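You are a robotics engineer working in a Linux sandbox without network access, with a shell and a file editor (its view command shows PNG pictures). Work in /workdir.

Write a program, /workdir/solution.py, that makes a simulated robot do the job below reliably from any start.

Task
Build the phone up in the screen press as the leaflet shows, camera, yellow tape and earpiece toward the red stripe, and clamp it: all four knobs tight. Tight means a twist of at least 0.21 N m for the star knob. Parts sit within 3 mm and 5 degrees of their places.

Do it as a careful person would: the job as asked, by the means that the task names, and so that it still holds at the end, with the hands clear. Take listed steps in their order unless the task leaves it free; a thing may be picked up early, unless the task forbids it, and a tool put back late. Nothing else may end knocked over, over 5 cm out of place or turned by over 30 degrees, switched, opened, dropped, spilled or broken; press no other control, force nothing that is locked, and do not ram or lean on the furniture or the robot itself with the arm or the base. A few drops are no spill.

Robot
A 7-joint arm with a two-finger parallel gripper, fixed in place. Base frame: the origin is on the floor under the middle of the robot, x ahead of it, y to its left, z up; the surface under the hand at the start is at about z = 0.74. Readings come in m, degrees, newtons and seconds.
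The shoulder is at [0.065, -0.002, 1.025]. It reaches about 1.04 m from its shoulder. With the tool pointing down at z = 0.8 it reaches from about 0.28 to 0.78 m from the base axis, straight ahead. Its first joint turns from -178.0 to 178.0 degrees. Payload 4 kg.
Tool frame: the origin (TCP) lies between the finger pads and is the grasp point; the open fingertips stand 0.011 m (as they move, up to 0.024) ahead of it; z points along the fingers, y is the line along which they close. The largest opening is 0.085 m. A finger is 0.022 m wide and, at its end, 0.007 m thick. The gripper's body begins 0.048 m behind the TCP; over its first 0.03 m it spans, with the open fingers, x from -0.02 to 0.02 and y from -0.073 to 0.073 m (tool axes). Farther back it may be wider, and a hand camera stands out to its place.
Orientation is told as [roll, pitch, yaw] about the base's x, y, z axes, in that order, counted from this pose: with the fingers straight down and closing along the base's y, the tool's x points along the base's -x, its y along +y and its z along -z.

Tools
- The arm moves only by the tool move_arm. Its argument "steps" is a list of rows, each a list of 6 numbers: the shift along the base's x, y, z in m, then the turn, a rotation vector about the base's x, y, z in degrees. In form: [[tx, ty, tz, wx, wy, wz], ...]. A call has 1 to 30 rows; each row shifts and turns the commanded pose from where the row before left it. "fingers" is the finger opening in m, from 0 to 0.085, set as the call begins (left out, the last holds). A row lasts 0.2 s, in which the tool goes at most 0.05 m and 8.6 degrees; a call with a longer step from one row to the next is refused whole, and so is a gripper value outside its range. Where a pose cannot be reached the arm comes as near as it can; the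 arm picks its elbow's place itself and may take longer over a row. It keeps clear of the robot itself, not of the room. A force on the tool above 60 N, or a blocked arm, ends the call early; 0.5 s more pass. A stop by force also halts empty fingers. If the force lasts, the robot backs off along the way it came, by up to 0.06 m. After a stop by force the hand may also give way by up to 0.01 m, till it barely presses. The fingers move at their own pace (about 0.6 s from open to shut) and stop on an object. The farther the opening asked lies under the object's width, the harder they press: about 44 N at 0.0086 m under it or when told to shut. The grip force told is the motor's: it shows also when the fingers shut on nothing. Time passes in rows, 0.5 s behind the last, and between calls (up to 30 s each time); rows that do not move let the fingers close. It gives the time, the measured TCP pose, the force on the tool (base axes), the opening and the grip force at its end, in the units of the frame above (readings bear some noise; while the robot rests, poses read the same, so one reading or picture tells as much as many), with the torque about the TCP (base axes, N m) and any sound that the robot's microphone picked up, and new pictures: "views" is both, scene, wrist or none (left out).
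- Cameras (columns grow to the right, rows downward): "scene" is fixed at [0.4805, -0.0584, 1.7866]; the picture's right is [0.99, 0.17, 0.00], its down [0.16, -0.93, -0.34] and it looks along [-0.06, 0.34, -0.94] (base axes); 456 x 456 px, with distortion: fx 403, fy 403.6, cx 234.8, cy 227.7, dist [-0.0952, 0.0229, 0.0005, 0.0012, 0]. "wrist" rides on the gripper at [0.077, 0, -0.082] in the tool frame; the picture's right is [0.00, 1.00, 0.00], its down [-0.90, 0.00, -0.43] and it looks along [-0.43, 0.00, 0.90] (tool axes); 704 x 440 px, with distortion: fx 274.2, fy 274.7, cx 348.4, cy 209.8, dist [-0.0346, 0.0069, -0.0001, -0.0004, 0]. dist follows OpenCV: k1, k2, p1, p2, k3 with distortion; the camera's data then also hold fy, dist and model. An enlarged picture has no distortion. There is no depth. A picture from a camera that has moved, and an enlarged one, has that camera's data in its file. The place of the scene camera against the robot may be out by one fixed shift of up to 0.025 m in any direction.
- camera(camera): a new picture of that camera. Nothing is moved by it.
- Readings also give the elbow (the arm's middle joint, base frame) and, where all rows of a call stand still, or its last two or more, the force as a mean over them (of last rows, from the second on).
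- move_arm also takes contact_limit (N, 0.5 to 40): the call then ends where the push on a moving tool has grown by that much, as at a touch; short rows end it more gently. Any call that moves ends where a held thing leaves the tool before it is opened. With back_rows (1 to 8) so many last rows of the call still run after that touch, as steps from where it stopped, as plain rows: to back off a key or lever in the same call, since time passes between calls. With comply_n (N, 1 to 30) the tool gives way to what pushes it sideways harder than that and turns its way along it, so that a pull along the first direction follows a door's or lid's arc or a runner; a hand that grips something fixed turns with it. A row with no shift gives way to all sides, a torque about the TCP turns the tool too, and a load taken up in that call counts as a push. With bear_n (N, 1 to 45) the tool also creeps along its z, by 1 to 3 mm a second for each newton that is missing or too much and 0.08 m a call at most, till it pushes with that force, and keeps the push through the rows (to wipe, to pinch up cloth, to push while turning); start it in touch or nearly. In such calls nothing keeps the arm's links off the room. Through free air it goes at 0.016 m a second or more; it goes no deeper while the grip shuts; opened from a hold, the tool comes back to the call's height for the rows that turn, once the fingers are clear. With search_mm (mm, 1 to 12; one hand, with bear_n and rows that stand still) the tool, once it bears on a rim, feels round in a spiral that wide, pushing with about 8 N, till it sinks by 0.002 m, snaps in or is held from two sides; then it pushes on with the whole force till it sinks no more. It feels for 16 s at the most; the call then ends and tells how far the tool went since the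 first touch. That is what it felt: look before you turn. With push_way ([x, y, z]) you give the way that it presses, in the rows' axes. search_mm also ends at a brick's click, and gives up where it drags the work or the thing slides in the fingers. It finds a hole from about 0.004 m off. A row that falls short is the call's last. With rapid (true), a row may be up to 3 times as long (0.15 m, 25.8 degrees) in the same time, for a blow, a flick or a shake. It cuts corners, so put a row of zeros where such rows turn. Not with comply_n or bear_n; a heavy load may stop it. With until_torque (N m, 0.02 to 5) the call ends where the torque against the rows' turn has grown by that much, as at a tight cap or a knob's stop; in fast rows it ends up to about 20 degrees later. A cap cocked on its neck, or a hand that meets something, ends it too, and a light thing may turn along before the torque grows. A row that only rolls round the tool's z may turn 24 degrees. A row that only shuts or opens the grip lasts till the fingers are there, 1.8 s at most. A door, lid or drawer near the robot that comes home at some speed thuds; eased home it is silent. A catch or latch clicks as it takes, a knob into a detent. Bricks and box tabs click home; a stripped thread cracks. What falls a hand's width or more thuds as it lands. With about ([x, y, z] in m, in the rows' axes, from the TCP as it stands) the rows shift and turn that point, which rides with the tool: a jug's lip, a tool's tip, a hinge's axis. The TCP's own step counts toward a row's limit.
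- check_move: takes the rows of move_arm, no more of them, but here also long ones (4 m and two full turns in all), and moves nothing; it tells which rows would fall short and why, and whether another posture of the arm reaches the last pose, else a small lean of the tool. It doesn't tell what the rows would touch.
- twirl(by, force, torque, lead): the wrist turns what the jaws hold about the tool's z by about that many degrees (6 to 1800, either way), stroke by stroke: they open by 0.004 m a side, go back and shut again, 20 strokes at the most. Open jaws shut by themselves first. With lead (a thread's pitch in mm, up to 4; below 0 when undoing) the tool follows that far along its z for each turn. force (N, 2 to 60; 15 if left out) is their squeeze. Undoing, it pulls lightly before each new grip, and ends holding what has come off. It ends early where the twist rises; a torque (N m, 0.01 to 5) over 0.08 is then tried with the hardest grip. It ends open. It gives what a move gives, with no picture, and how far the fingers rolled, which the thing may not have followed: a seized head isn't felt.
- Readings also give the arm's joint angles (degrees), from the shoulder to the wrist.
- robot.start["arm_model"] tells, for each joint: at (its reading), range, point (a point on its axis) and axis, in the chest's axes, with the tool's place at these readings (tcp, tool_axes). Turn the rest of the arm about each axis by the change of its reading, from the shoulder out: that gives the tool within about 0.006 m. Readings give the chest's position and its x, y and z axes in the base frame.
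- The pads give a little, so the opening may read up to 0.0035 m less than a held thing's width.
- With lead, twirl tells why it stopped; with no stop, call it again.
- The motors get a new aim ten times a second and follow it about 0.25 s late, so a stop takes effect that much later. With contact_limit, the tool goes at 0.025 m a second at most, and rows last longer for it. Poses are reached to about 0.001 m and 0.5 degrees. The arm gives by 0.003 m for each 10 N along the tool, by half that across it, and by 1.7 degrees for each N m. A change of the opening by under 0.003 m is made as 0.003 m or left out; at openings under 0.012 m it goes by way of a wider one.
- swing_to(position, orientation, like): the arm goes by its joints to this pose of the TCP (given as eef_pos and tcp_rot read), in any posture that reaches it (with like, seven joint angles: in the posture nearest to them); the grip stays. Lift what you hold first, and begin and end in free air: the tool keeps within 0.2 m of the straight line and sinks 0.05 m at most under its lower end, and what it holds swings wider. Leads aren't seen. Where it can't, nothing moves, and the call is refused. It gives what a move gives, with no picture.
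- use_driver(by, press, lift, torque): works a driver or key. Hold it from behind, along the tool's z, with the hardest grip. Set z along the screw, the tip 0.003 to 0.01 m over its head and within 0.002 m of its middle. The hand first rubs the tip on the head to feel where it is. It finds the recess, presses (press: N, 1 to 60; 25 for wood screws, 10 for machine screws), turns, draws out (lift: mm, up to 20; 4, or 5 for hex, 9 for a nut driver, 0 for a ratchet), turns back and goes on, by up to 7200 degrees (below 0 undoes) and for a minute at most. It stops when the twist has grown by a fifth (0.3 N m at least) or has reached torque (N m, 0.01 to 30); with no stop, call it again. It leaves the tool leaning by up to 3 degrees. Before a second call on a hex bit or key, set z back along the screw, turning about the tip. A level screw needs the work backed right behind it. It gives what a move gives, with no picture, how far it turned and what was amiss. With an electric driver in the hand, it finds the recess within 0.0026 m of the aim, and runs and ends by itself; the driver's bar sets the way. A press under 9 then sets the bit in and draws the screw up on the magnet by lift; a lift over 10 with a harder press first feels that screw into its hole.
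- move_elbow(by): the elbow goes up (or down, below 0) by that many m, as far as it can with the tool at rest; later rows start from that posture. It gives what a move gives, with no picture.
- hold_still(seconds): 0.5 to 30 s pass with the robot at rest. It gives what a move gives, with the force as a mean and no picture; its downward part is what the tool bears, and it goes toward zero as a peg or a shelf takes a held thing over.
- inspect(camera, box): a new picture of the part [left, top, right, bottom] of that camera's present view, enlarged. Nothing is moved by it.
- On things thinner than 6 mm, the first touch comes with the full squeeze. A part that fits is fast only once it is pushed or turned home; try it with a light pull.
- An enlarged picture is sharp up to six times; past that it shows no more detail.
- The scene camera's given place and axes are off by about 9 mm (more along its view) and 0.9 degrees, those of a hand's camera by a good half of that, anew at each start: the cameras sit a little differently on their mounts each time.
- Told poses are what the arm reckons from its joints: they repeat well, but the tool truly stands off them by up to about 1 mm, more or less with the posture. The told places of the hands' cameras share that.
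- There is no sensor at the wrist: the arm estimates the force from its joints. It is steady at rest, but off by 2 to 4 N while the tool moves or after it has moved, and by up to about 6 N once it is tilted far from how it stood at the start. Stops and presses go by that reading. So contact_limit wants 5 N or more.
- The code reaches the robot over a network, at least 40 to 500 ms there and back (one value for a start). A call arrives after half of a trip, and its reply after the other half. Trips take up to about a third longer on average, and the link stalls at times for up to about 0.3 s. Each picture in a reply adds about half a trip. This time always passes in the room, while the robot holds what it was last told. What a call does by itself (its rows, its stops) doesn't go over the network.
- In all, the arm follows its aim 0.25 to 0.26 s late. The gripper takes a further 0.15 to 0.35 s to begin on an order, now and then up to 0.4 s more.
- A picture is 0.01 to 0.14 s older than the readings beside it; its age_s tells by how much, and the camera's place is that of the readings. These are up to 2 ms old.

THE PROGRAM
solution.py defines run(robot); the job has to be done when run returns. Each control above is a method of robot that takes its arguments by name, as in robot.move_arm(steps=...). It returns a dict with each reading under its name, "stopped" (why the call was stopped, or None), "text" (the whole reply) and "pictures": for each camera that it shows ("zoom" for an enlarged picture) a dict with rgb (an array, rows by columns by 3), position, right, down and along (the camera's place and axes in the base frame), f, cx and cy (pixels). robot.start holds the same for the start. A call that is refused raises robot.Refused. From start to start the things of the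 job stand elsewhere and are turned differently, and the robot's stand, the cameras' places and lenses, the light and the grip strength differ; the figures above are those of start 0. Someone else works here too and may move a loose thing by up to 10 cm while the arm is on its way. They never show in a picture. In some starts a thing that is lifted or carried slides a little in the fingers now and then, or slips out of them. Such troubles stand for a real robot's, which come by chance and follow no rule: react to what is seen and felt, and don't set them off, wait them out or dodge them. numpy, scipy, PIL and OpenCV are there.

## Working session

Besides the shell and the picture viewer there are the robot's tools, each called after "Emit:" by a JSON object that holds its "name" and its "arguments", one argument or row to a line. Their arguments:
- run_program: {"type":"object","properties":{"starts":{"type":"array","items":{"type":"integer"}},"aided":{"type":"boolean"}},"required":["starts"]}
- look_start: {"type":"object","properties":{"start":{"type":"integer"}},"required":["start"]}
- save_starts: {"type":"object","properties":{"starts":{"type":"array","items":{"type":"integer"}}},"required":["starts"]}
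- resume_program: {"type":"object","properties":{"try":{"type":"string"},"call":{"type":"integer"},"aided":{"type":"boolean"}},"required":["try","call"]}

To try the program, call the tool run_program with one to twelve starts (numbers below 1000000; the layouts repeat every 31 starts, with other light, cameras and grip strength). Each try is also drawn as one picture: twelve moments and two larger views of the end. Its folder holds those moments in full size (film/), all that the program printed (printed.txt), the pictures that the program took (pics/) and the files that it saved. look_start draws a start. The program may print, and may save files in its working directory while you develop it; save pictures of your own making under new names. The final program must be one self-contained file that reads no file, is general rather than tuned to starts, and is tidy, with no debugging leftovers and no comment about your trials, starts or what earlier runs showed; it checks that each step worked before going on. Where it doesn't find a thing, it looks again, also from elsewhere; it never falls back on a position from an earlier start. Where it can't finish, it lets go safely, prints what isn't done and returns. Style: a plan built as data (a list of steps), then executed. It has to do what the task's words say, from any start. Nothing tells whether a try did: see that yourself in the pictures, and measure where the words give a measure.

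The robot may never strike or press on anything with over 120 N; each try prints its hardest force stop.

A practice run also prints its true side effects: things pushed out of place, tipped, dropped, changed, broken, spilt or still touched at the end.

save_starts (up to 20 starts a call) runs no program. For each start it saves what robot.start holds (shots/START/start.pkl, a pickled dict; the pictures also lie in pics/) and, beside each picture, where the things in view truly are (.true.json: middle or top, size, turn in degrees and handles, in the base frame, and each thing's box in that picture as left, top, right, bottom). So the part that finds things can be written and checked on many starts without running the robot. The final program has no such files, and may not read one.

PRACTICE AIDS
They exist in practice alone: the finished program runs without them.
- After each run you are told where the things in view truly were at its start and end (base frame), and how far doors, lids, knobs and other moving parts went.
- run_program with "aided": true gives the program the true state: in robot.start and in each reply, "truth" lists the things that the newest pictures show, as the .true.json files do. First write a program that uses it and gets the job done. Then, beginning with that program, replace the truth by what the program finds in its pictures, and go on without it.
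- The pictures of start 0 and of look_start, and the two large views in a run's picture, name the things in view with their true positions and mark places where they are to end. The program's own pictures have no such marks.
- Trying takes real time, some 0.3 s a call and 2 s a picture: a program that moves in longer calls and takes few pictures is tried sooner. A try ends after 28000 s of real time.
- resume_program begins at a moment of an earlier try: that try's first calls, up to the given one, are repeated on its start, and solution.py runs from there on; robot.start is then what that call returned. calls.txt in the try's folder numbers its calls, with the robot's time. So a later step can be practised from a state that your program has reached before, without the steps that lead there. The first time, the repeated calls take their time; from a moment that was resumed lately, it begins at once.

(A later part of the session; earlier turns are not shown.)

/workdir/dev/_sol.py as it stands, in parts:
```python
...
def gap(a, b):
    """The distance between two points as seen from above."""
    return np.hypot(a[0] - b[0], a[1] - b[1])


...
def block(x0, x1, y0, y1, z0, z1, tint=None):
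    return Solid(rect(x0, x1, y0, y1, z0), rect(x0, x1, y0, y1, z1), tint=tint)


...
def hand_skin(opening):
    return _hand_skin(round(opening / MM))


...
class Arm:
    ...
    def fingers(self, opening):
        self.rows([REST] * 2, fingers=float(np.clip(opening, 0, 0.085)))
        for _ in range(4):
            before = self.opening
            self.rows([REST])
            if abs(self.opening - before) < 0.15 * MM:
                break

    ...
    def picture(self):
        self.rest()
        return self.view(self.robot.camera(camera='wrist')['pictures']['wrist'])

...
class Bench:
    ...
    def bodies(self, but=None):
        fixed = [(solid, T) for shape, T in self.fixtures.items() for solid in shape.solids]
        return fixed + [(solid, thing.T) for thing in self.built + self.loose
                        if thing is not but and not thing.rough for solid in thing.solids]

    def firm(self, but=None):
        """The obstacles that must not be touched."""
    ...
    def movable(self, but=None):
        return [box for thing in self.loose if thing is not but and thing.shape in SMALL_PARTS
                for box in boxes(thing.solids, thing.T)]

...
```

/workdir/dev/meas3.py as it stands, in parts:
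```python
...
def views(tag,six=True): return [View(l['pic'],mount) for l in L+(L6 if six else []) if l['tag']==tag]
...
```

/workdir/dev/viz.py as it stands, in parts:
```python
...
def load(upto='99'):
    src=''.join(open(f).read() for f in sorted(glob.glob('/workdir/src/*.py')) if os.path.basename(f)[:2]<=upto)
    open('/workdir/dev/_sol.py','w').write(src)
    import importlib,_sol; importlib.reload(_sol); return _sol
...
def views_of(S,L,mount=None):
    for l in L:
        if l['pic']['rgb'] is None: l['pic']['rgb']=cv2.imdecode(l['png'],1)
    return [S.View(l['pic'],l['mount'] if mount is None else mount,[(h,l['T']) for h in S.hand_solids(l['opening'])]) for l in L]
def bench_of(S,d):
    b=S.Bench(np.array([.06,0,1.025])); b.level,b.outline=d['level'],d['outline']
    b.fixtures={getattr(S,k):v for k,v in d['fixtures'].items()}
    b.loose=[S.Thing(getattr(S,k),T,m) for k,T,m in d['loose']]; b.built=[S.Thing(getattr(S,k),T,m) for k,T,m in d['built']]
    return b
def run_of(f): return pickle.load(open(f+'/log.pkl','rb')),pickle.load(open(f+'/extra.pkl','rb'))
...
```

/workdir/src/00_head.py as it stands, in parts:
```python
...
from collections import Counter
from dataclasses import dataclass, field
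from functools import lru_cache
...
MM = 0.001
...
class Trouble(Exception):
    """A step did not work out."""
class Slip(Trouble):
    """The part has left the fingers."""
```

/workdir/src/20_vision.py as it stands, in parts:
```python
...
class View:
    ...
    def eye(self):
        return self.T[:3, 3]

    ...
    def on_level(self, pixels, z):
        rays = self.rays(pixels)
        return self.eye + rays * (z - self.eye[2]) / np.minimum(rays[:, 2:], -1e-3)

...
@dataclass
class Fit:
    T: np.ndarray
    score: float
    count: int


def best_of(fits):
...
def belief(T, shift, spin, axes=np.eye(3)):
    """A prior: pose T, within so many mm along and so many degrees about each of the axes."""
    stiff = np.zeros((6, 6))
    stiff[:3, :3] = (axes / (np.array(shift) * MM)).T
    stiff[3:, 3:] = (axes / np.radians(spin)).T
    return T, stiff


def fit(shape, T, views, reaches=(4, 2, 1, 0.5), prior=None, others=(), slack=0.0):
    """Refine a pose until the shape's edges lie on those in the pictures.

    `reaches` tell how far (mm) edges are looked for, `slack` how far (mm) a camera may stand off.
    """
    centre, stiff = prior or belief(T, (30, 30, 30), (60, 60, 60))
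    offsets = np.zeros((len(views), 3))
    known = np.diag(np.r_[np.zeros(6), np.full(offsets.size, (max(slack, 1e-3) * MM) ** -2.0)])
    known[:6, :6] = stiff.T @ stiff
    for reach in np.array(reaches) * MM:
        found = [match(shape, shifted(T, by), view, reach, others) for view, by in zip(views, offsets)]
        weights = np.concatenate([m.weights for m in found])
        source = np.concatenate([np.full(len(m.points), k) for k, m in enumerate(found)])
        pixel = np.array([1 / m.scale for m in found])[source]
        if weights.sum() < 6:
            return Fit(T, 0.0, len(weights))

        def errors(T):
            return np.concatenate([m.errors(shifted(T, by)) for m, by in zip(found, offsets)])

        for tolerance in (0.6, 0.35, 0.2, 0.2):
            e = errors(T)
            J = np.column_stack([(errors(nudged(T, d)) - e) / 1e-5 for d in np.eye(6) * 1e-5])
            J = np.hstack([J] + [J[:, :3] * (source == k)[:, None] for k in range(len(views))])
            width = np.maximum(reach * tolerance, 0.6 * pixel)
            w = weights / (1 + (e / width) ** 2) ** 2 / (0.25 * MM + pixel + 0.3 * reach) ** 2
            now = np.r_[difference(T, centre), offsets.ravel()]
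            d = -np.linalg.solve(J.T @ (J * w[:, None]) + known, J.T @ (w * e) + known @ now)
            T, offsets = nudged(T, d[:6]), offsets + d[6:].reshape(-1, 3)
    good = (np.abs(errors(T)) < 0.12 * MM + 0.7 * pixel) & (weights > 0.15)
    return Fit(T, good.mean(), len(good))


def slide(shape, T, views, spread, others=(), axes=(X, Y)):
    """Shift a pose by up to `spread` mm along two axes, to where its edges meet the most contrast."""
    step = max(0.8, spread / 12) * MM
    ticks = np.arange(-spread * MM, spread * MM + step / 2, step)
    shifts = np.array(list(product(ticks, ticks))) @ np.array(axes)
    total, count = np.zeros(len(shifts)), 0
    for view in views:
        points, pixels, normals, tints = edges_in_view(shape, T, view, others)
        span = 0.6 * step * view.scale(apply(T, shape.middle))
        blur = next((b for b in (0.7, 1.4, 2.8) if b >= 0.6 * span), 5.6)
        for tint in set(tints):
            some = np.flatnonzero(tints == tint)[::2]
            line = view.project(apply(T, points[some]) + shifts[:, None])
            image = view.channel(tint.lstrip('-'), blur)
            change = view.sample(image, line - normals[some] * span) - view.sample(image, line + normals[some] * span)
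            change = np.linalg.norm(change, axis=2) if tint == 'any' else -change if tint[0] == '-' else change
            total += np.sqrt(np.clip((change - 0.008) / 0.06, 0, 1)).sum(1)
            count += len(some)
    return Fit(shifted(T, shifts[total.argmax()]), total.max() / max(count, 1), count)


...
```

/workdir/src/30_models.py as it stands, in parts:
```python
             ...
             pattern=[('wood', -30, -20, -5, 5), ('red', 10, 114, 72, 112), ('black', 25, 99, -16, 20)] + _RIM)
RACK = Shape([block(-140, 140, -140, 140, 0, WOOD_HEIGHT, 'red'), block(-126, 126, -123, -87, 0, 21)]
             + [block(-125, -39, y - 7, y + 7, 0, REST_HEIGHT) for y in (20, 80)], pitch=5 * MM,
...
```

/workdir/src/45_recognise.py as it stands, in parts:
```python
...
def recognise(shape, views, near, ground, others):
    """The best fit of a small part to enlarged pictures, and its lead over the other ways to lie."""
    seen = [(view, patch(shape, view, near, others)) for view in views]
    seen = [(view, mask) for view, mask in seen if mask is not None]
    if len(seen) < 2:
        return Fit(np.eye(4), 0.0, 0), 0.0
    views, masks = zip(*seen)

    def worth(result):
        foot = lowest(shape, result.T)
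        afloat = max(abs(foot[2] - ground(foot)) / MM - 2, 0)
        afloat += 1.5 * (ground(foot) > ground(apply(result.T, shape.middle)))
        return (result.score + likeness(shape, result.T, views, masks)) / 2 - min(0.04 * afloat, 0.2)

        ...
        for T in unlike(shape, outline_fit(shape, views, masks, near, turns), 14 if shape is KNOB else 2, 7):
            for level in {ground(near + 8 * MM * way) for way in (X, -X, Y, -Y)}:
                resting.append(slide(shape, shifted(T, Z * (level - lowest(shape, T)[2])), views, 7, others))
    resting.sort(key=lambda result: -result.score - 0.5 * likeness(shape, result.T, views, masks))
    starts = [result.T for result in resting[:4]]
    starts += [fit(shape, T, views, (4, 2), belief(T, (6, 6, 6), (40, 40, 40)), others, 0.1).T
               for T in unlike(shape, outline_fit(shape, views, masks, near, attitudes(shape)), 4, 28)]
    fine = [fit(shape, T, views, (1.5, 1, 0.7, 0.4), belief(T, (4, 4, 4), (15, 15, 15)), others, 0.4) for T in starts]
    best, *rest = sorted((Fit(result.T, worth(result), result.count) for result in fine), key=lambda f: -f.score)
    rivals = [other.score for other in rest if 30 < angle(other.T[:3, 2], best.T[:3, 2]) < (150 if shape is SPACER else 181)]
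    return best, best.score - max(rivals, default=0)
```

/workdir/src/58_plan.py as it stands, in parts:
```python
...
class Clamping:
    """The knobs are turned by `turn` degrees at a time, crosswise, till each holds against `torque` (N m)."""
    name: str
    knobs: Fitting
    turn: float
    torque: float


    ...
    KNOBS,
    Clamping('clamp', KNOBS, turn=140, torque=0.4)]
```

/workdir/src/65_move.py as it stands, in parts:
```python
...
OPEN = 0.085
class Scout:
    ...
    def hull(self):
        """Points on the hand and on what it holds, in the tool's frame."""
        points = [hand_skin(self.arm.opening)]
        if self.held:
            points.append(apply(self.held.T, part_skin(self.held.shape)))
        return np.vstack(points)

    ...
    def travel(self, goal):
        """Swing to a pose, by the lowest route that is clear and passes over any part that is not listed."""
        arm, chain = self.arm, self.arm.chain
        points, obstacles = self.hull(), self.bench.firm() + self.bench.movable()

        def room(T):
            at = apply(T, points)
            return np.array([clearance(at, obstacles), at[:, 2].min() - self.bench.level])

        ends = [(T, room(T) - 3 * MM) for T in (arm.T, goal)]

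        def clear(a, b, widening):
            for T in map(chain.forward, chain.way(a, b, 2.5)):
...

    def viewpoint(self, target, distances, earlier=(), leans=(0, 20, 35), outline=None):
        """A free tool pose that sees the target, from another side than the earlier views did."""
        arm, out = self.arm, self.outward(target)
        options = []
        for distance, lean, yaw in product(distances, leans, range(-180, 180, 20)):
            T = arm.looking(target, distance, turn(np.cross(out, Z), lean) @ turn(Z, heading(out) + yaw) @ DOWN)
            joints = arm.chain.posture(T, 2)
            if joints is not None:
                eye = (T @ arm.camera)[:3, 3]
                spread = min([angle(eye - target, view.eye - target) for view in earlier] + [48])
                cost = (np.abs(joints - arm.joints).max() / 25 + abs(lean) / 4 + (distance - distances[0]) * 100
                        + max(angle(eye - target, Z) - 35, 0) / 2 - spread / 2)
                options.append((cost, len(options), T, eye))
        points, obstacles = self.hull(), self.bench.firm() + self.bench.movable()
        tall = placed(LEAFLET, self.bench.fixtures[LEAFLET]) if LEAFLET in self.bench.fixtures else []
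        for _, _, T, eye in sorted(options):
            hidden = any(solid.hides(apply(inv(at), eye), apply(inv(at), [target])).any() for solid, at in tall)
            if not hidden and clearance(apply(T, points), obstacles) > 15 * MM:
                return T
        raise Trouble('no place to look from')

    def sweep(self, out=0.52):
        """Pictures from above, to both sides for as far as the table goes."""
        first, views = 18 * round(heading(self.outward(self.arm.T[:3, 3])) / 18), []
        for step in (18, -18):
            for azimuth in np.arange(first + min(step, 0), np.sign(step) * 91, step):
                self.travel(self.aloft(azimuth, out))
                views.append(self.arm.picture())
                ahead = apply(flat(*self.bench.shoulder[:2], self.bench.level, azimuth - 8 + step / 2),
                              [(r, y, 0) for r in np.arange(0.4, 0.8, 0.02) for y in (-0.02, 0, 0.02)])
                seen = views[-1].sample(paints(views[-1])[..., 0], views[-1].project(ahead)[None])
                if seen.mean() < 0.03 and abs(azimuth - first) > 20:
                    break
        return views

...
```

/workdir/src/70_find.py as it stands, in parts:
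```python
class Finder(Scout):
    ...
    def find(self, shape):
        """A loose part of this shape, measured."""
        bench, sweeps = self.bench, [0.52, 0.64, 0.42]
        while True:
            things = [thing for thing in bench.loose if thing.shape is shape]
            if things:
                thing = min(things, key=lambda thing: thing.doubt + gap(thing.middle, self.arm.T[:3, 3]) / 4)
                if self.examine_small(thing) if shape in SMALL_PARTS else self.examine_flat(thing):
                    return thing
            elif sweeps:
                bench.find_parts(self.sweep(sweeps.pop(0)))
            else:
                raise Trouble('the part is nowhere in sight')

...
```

View /workdir/dev/m.png

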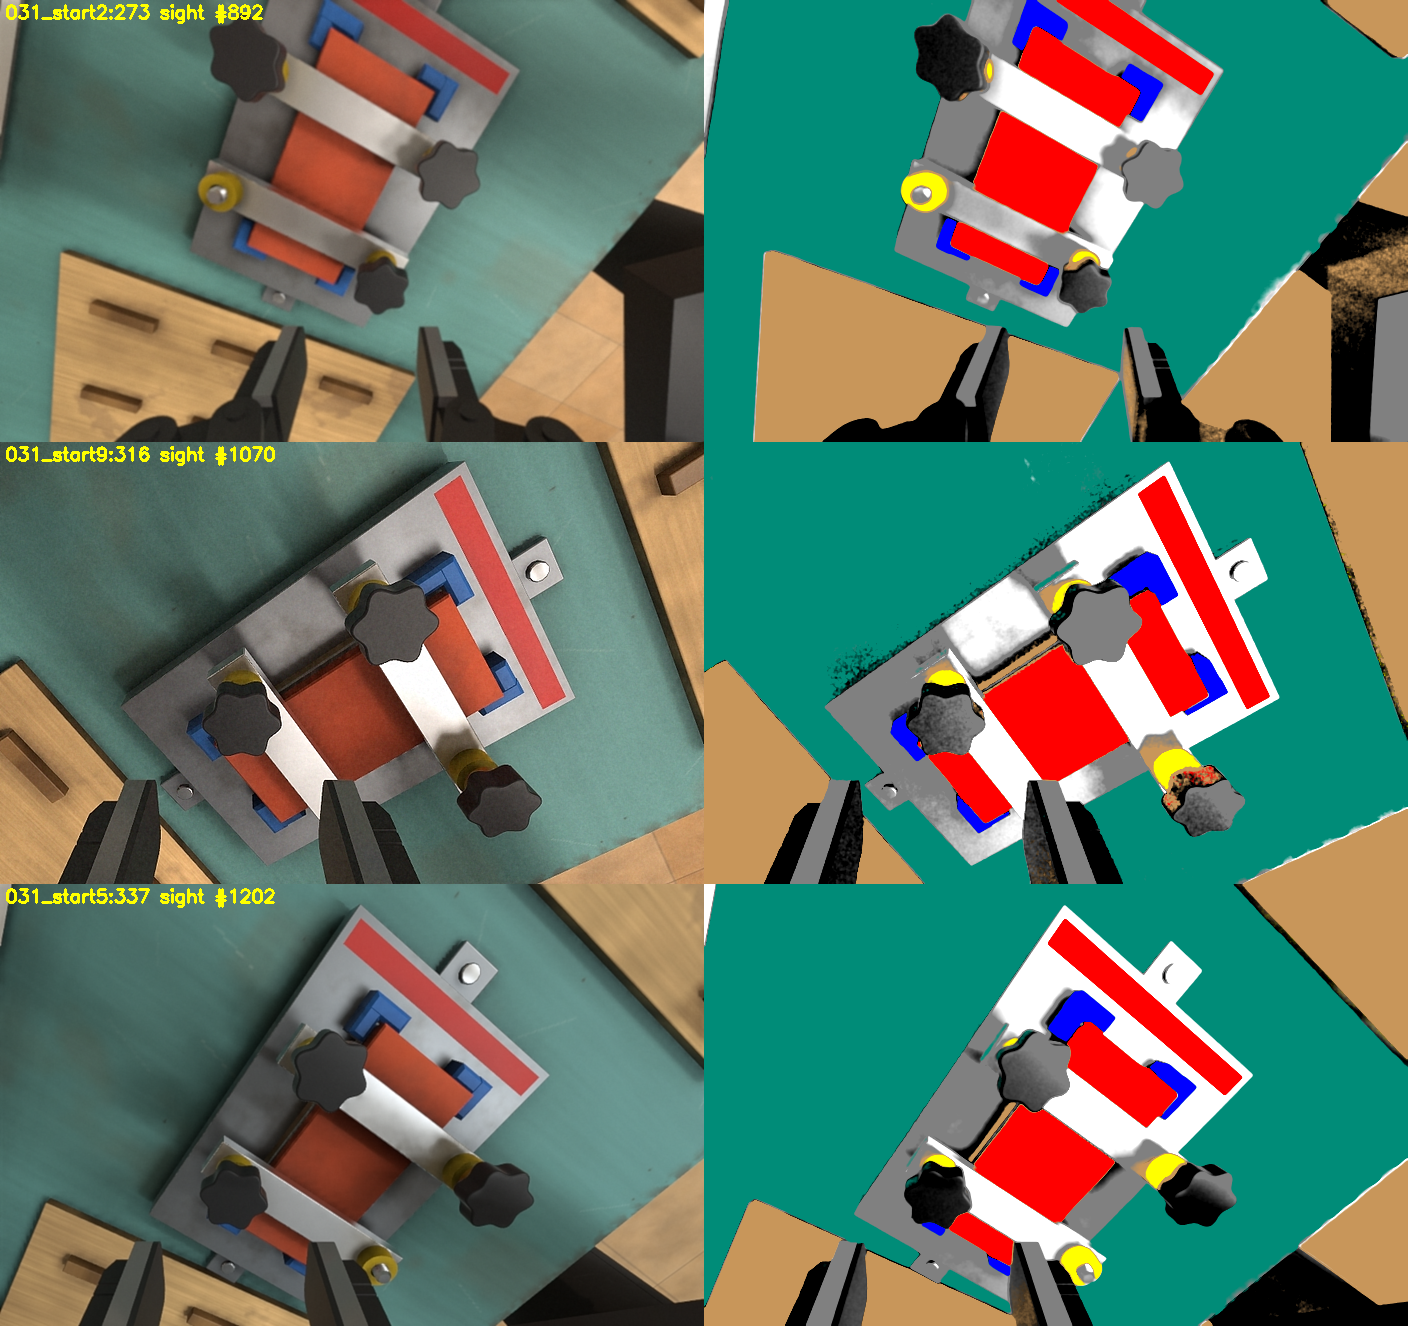

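```bash
cd /workdir; mkdir -p old; cp -r src old/src_033; python3 - <<'EOF'
import re
def sub(f,a,b,n=1):
    s=open(f).read(); assert s.count(a)>=1,(f,a); assert n==0 or s.count(a)==n,(f,a,s.count(a)); open(f,'w').write(s.replace(a,b))
sub('src/00_head.py','''    """The part has left the fingers."""
''','''    """The part has left the fingers."""


class Lost(Trouble):
    """A part is not found anywhere."""
''')
sub('src/00_head.py','from dataclasses import dataclass, field','from dataclasses import dataclass, field, replace')
# vision
sub('src/20_vision.py','''class Fit:
    T: np.ndarray
    score: float
    count: int
''','''class Fit:
    """A pose, and the share of the edges that bear it out: of all, and of those across the worst direction."""
    T: np.ndarray
    score: float
    worst: float = 0.0
''')
sub('src/20_vision.py','return Fit(T, 0.0, len(weights))','return Fit(T, 0.0)')
sub('src/20_vision.py','''    return Fit(T, good.mean(), len(good))
''','''    across, spare = J[:, :3], 3 * np.eye(3)
    shares = np.linalg.solve(across.T @ across + spare, across[good].T @ across[good] + spare * good.mean())
    return Fit(T, good.mean(), np.linalg.eigvals(shares).real.min())
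''')
sub('src/20_vision.py','total.max() / max(count, 1), count)','total.max() / max(count, 1))')
sub('src/20_vision.py','''    return T, stiff


def fit(''','''    return T, stiff


def spinning(prior):
    """The same prior, but open to any turn about the pose's own z."""
    T, stiff = prior
    axis = np.r_[0, 0, 0, T[:3, 2]]
    return T, stiff - 0.99 * np.outer(stiff @ axis, axis)


def fit(''')
sub('src/45_recognise.py','Fit(np.eye(4), 0.0, 0), 0.0','Fit(np.eye(4), 0.0), 0.0')
sub('src/45_recognise.py','Fit(result.T, worth(result), result.count)','Fit(result.T, worth(result))')
sub('src/30_models.py','block(-126, 126, -123, -87, 0, 21)','block(-128, 128, -126.5, -85, 0, 21)')
# plan
sub('src/58_plan.py','''    """The knobs are turned by `turn` degrees at a time, crosswise, till each holds against `torque` (N m)."""
    name: str
    knobs: Fitting
    turn: float
    torque: float
''','''    """The knobs are turned crosswise, by `turn` degrees a round, till all hold against the round's torque (N m).

    The later rounds ask for less, since the pads of a weak hand slip on a knob that is well tight.
    """
    name: str
    knobs: Fitting
    turn: float
    torques: tuple
''')
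sub('src/58_plan.py',"turn=140, torque=0.4)]","turn=140, torques=(0.4,) * 2 + (0.31,) * 3 + (0.26,) * 7)]")
# moving
sub('src/65_move.py','''    def viewpoint(self, target, distances, earlier=(), leans=(0, 20, 35), outline=None):
        """A free tool pose that sees the target, from another side than the earlier views did."""
''','''    def spread(self):
        """Open the hand wide, so that the fingers hide little."""
        if self.arm.opening < OPEN - 5 * MM:
            self.arm.fingers(OPEN)

    def look_at(self, target, distances, earlier=(), leans=(0, 20, 35)):
        """Go where the empty hand sees the target, from another side than the earlier views did."""
''')
sub('src/65_move.py','''        points, obstacles = self.hull(), self.bench.firm() + self.bench.movable()
        tall =''','''        points, obstacles = np.vstack([hand_skin(0.02), hand_skin(OPEN)]), self.bench.firm() + self.bench.movable()
        tall =''')
sub('src/65_move.py','''> 15 * MM:
                return T
''','''> 15 * MM:
                self.travel(T)
                return self.spread()
''')
sub('src/65_move.py','''                views.append(self.arm.picture())
                ahead''','''                self.spread()
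                views.append(self.arm.picture())
                ahead''')
for f in ('src/65_move.py','src/70_find.py','src/80_work.py'):
    s=open(f).read(); s=re.sub(r'self\.travel\(self\.viewpoint\((.*)\)\)\n',r'self.look_at(\1)\n',s); open(f,'w').write(s)
sub('src/70_find.py',"raise Trouble('the part is nowhere in sight')","raise Lost('the part is nowhere in sight')")
EOF
grep -n "viewpoint\|look_at\|\.count" src/*.py
cat > dev/e1.py <<'EOF'
# score / worst of flat fits at the logged poses
import sys; sys.path.insert(0,'dev')
from viz import *
S=load('89'); np.set_printoptions(suppress=True,precision=2,linewidth=170)
for r in sorted(glob.glob('runs/%s*'%sys.argv[1])):
    L,E=run_of(r); out=[]
    for k,l in enumerate(L[:-1]):
        if l['tag']=='examine_flat' and L[k+1]['tag']!='examine_flat':
            b=bench_of(S,L[k+1]['bench']); vs=views_of(S,L[k-1:k+1]); c=vs[-1].on_level([vs[-1].size/2],.755)[0]
            th=min((t for t in b.loose if t.shape in S.FLAT_PARTS),key=lambda t:S.gap(t.middle,c))
            f=S.fit(th.shape,th.T,vs,(1,.5),S.belief(th.T,(2,2,1),(1,1,2)),b.bodies(th),.4)
            out.append('%s %.2f/%.2f'%([n for n in dir(S) if getattr(S,n) is th.shape][0][:3],f.score,f.worst))
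    print(r,' '.join(out)); out=[]
    for k,l in enumerate(L[:-1]):
        if l['tag']=='regard' and l['held'] and getattr(S,l['held'][0]) in S.FLAT_PARTS and L[k+1]['held']:
            b=bench_of(S,l['bench']); vs=views_of(S,[l]); T=l['T']@L[k+1]['held'][1]; sh=getattr(S,l['held'][0]); sh=S.SQUASHED_PAD if sh is S.PAD else sh
            f=S.fit(sh,T,vs,(.7,.4),S.belief(T,(1,1,.1),(.2,.2,1)),b.bodies())
            out.append('%s %.2f/%.2f'%(l['held'][0][:3],f.score,f.worst))
    print('   held',' '.join(out))
EOF
python3 dev/e1.py 031
```

```text
src/65_move.py:71:    def look_at(self, target, distances, earlier=(), leans=(0, 20, 35)):
src/65_move.py:113:            self.look_at(bench.press[:3, 3], (0.26, 0.3), views, leans)
src/70_find.py:27:            self.look_at(thing.middle, (0.17, 0.21), views[thing])
src/70_find.py:60:        self.look_at(thing.middle, (0.22, 0.26))
src/70_find.py:69:                self.look_at(thing.middle, (0.19, 0.23), views)
src/80_work.py:111:            self.look_at(np.r_[place[:2], bench.level], (0.28, 0.24))
src/80_work.py:218:                self.look_at(apply(goal, shape.middle), (0.19, 0.23), views)
runs/031_start2 HOU 0.80/0.69 BOA 0.84/0.74 BAT 0.73/0.65 SCR 0.85/0.78 PAD 0.96/0.91 BAR 0.97/0.92 BAR 0.93/0.73
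   held HOU 0.85/0.80 HOU 0.80/0.71 HOU 0.85/0.80 HOU 0.85/0.81 BOA 0.72/0.52 BOA 0.57/0.40 BOA 0.63/0.44 BOA 0.71/0.48 BAT 0.96/0.89 BAT 0.94/0.90 BAT 0.94/0.91 BAT 0.93/0.87 SCR 0.79/0.48 SCR 0.88/0.80 SCR 0.90/0.77 SCR 0.88/0.84 PAD 0.86/0.58 PAD 0.85/0.73 PAD 0.83/0.72 PAD 0.61/0.47 BAR 0.80/0.57 BAR 0.95/0.92 BAR 0.98/0.96 BAR 0.99/0.95 BAR 0.82/0.33 BAR 0.93/0.87 BAR 0.95/0.92
runs/031_start5 HOU 0.96/0.90 BOA 0.92/0.84 BAT 0.84/0.77 SCR 0.96/0.87 PAD 0.99/0.94 BAR 0.97/0.94 BAR 0.98/0.88
   held HOU 0.90/0.79 HOU 0.92/0.80 HOU 0.93/0.80 HOU 0.89/0.77 BOA 0.78/0.58 BOA 0.80/0.67 BOA 0.78/0.61 BOA 0.79/0.65 BAT 0.90/0.87 BAT 0.93/0.89 BAT 0.99/0.96 BAT 0.92/0.82 SCR 0.96/0.83 SCR 0.98/0.94 SCR 0.99/0.98 SCR 0.99/0.99 PAD 0.63/0.26 PAD 0.88/0.76 PAD 0.91/0.75 PAD 0.70/0.39 BAR 0.82/0.32 BAR 0.99/0.94 BAR 0.98/0.93 BAR 0.82/0.30 BAR 0.96/0.90 BAR 0.98/0.91Traceback (most recent call last):
  File "/workdir/dev/e1.py", line 10, in <module>
    th=min((t for t in b.loose if t.shape in S.FLAT_PARTS),key=lambda t:S.gap(t.middle,c))
ValueError: min() iterable argument is empty
```

```bash
cd /workdir; python3 - <<'EOF'
s=open('dev/e1.py').read()
s=s.replace("b=bench_of(S,L[k+1]['bench']); vs=views_of(S,L[k-1:k+1]);","b=bench_of(S,L[k+1]['bench']); vs=views_of(S,L[k-1:k+1])\n            if not [t for t in b.loose if t.shape in S.FLAT_PARTS]: continue\n           ")
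s=s.replace("'%s %.2f/%.2f'%(l['held'][0][:3],f.score,f.worst)","'%s %.2f/%.2f%s'%(l['held'][0][:3],f.score,f.worst,':%d'%k if f.worst<.4 else '')")
open('dev/e1.py','w').write(s)
EOF
python3 dev/e1.py 031 | cut -c1-700
```

```text
runs/031_start2 HOU 0.80/0.69 BOA 0.84/0.74 BAT 0.73/0.65 SCR 0.85/0.78 PAD 0.96/0.91 BAR 0.97/0.92 BAR 0.93/0.73
   held HOU 0.85/0.80 HOU 0.80/0.71 HOU 0.85/0.80 HOU 0.85/0.81 BOA 0.72/0.52 BOA 0.57/0.40:92 BOA 0.63/0.44 BOA 0.71/0.48 BAT 0.96/0.89 BAT 0.94/0.90 BAT 0.94/0.91 BAT 0.93/0.87 SCR 0.79/0.48 SCR 0.88/0.80 SCR 0.90/0.77 SCR 0.88/0.84 PAD 0.86/0.58 PAD 0.85/0.73 PAD 0.83/0.72 PAD 0.61/0.47 BAR 0.80/0.57 BAR 0.95/0.92 BAR 0.98/0.96 BAR 0.99/0.95 BAR 0.82/0.33:167 BAR 0.93/0.87 BAR 0.95/0.92
runs/031_start5 HOU 0.96/0.90 BOA 0.92/0.84 BAT 0.84/0.77 SCR 0.96/0.87 PAD 0.99/0.94 BAR 0.97/0.94 BAR 0.98/0.88
   held HOU 0.90/0.79 HOU 0.92/0.80 HOU 0.93/0.80 HOU 0.89/0.77 BOA 0.78/0.58 BOA 0.80/0.67 BOA 0.78/0.61 BOA 0.79/0.65 BAT 0.90/0.87 BAT 0.93/0.89 BAT 0.99/0.96 BAT 0.92/0.82 SCR 0.96/0.83 SCR 0.98/0.94 SCR 0.99/0.98 SCR 0.99/0.99 PAD 0.63/0.26:190 PAD 0.88/0.76 PAD 0.91/0.75 PAD 0.70/0.39:194 BAR 0.82/0.32:205 BAR 0.99/0.94 BAR 0.98/0.93 BAR 0.82/0.30:219 BAR 0.96/0.90 BAR 0.98/0.91
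runs/031_start6 HOU 0.96/0.92 BOA 0.95/0.93 BAT 0.88/0.84 SCR 0.99/0.97 PAD 0.95/0.92 BAR 0.97/0.94 BAR 0.95/0.82
   held HOU 0.93/0.80 HOU 0.94/0.81 HOU 0.95/0.81 HOU 0.92/0.81 BOA 0.76/0.54 BOA 0.71/0.47 BOA 0.80/0.56 BOA 0.81/0.58 BAT 0.90/0.85 BAT 0.86/0.77 BAT 0.95/0.90 BAT 0.94/0.91 SCR 0.99/0.99 SCR 0.99/0.97 SCR 0.98/0.95 SCR 0.98/0.94 PAD 0.66/0.23:143 PAD 0.72/0.47 PAD 0.75/0.56 PAD 0.82/0.71 BAR 0.95/0.79 BAR 0.97/0.90 BAR 0.98/0.93 BAR 0.95/0.84 BAR 0.91/0.57 BAR 0.91/0.89 BAR 0.96/0.96
runs/031_start8 HOU 0.94/0.90 BOA 0.91/0.86 BAT 0.87/0.80 SCR 0.99/0.98 PAD 0.99/0.95 BAR 0.96/0.84 BAR 0.61/0.29 BAR 0.95/0.76
   held HOU 0.91/0.86 HOU 0.91/0.79 HOU 0.87/0.79 HOU 0.86/0.78 BOA 0.81/0.64 BOA 0.84/0.71 BOA 0.82/0.71 BOA 0.78/0.63 BAT 0.90/0.80 BAT 0.90/0.81 BAT 0.97/0.95 BAT 0.97/0.95 SCR 1.00/0.99 SCR 0.98/0.94 SCR 0.98/0.93 SCR 0.98/0.94 PAD 0.67/0.27:135 PAD 0.69/0.60 PAD 0.73/0.59 PAD 0.79/0.70 BAR 0.96/0.80 BAR 0.97/0.89 BAR 0.98/0.93 BAR 0.55/0.07:176 BAR 0.57/0.05:177 BAR 0.63/0.16:179 BAR 0.63/0.17:181 BAR 0.63/0.18:183 BAR 0.81/0.28:190 BAR 0.96/0.86 BAR 0.96/0.88 BAR 0.96/0.86
runs/031_start9 HOU 0.97/0.97 BOA 0.96/0.92 BAT 0.98/0.95 SCR 0.85/0.71 PAD 1.00/0.99 BAR 0.91/0.84 BAR 0.96/0.95
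   held HOU 0.90/0.69 HOU 0.89/0.66 HOU 0.89/0.67 HOU 0.88/0.63 BOA 0.77/0.58 BOA 0.73/0.52 BOA 0.82/0.66 BOA 0.83/0.68 BOA 0.82/0.63 BOA 0.77/0.58 BAT 0.94/0.87 BAT 0.99/0.96 BAT 0.97/0.94 BAT 0.96/0.93 SCR 0.95/0.90 SCR 0.92/0.89 SCR 0.94/0.91 SCR 0.95/0.92 PAD 0.78/0.49 PAD 0.78/0.58 PAD 0.80/0.59 PAD 0.76/0.64 BAR 0.97/0.86 BAR 0.82/0.80 BAR 0.84/0.82 BAR 0.96/0.85 BAR 0.83/0.81 BAR 0.84/0.83
```

```bash
cd /workdir; python3 dev/r5.py 031_start5:205 031_start5:219 031_start5:190 031_start6:143 031_start2:92 031_start5:194
```

```text
(no output)
```

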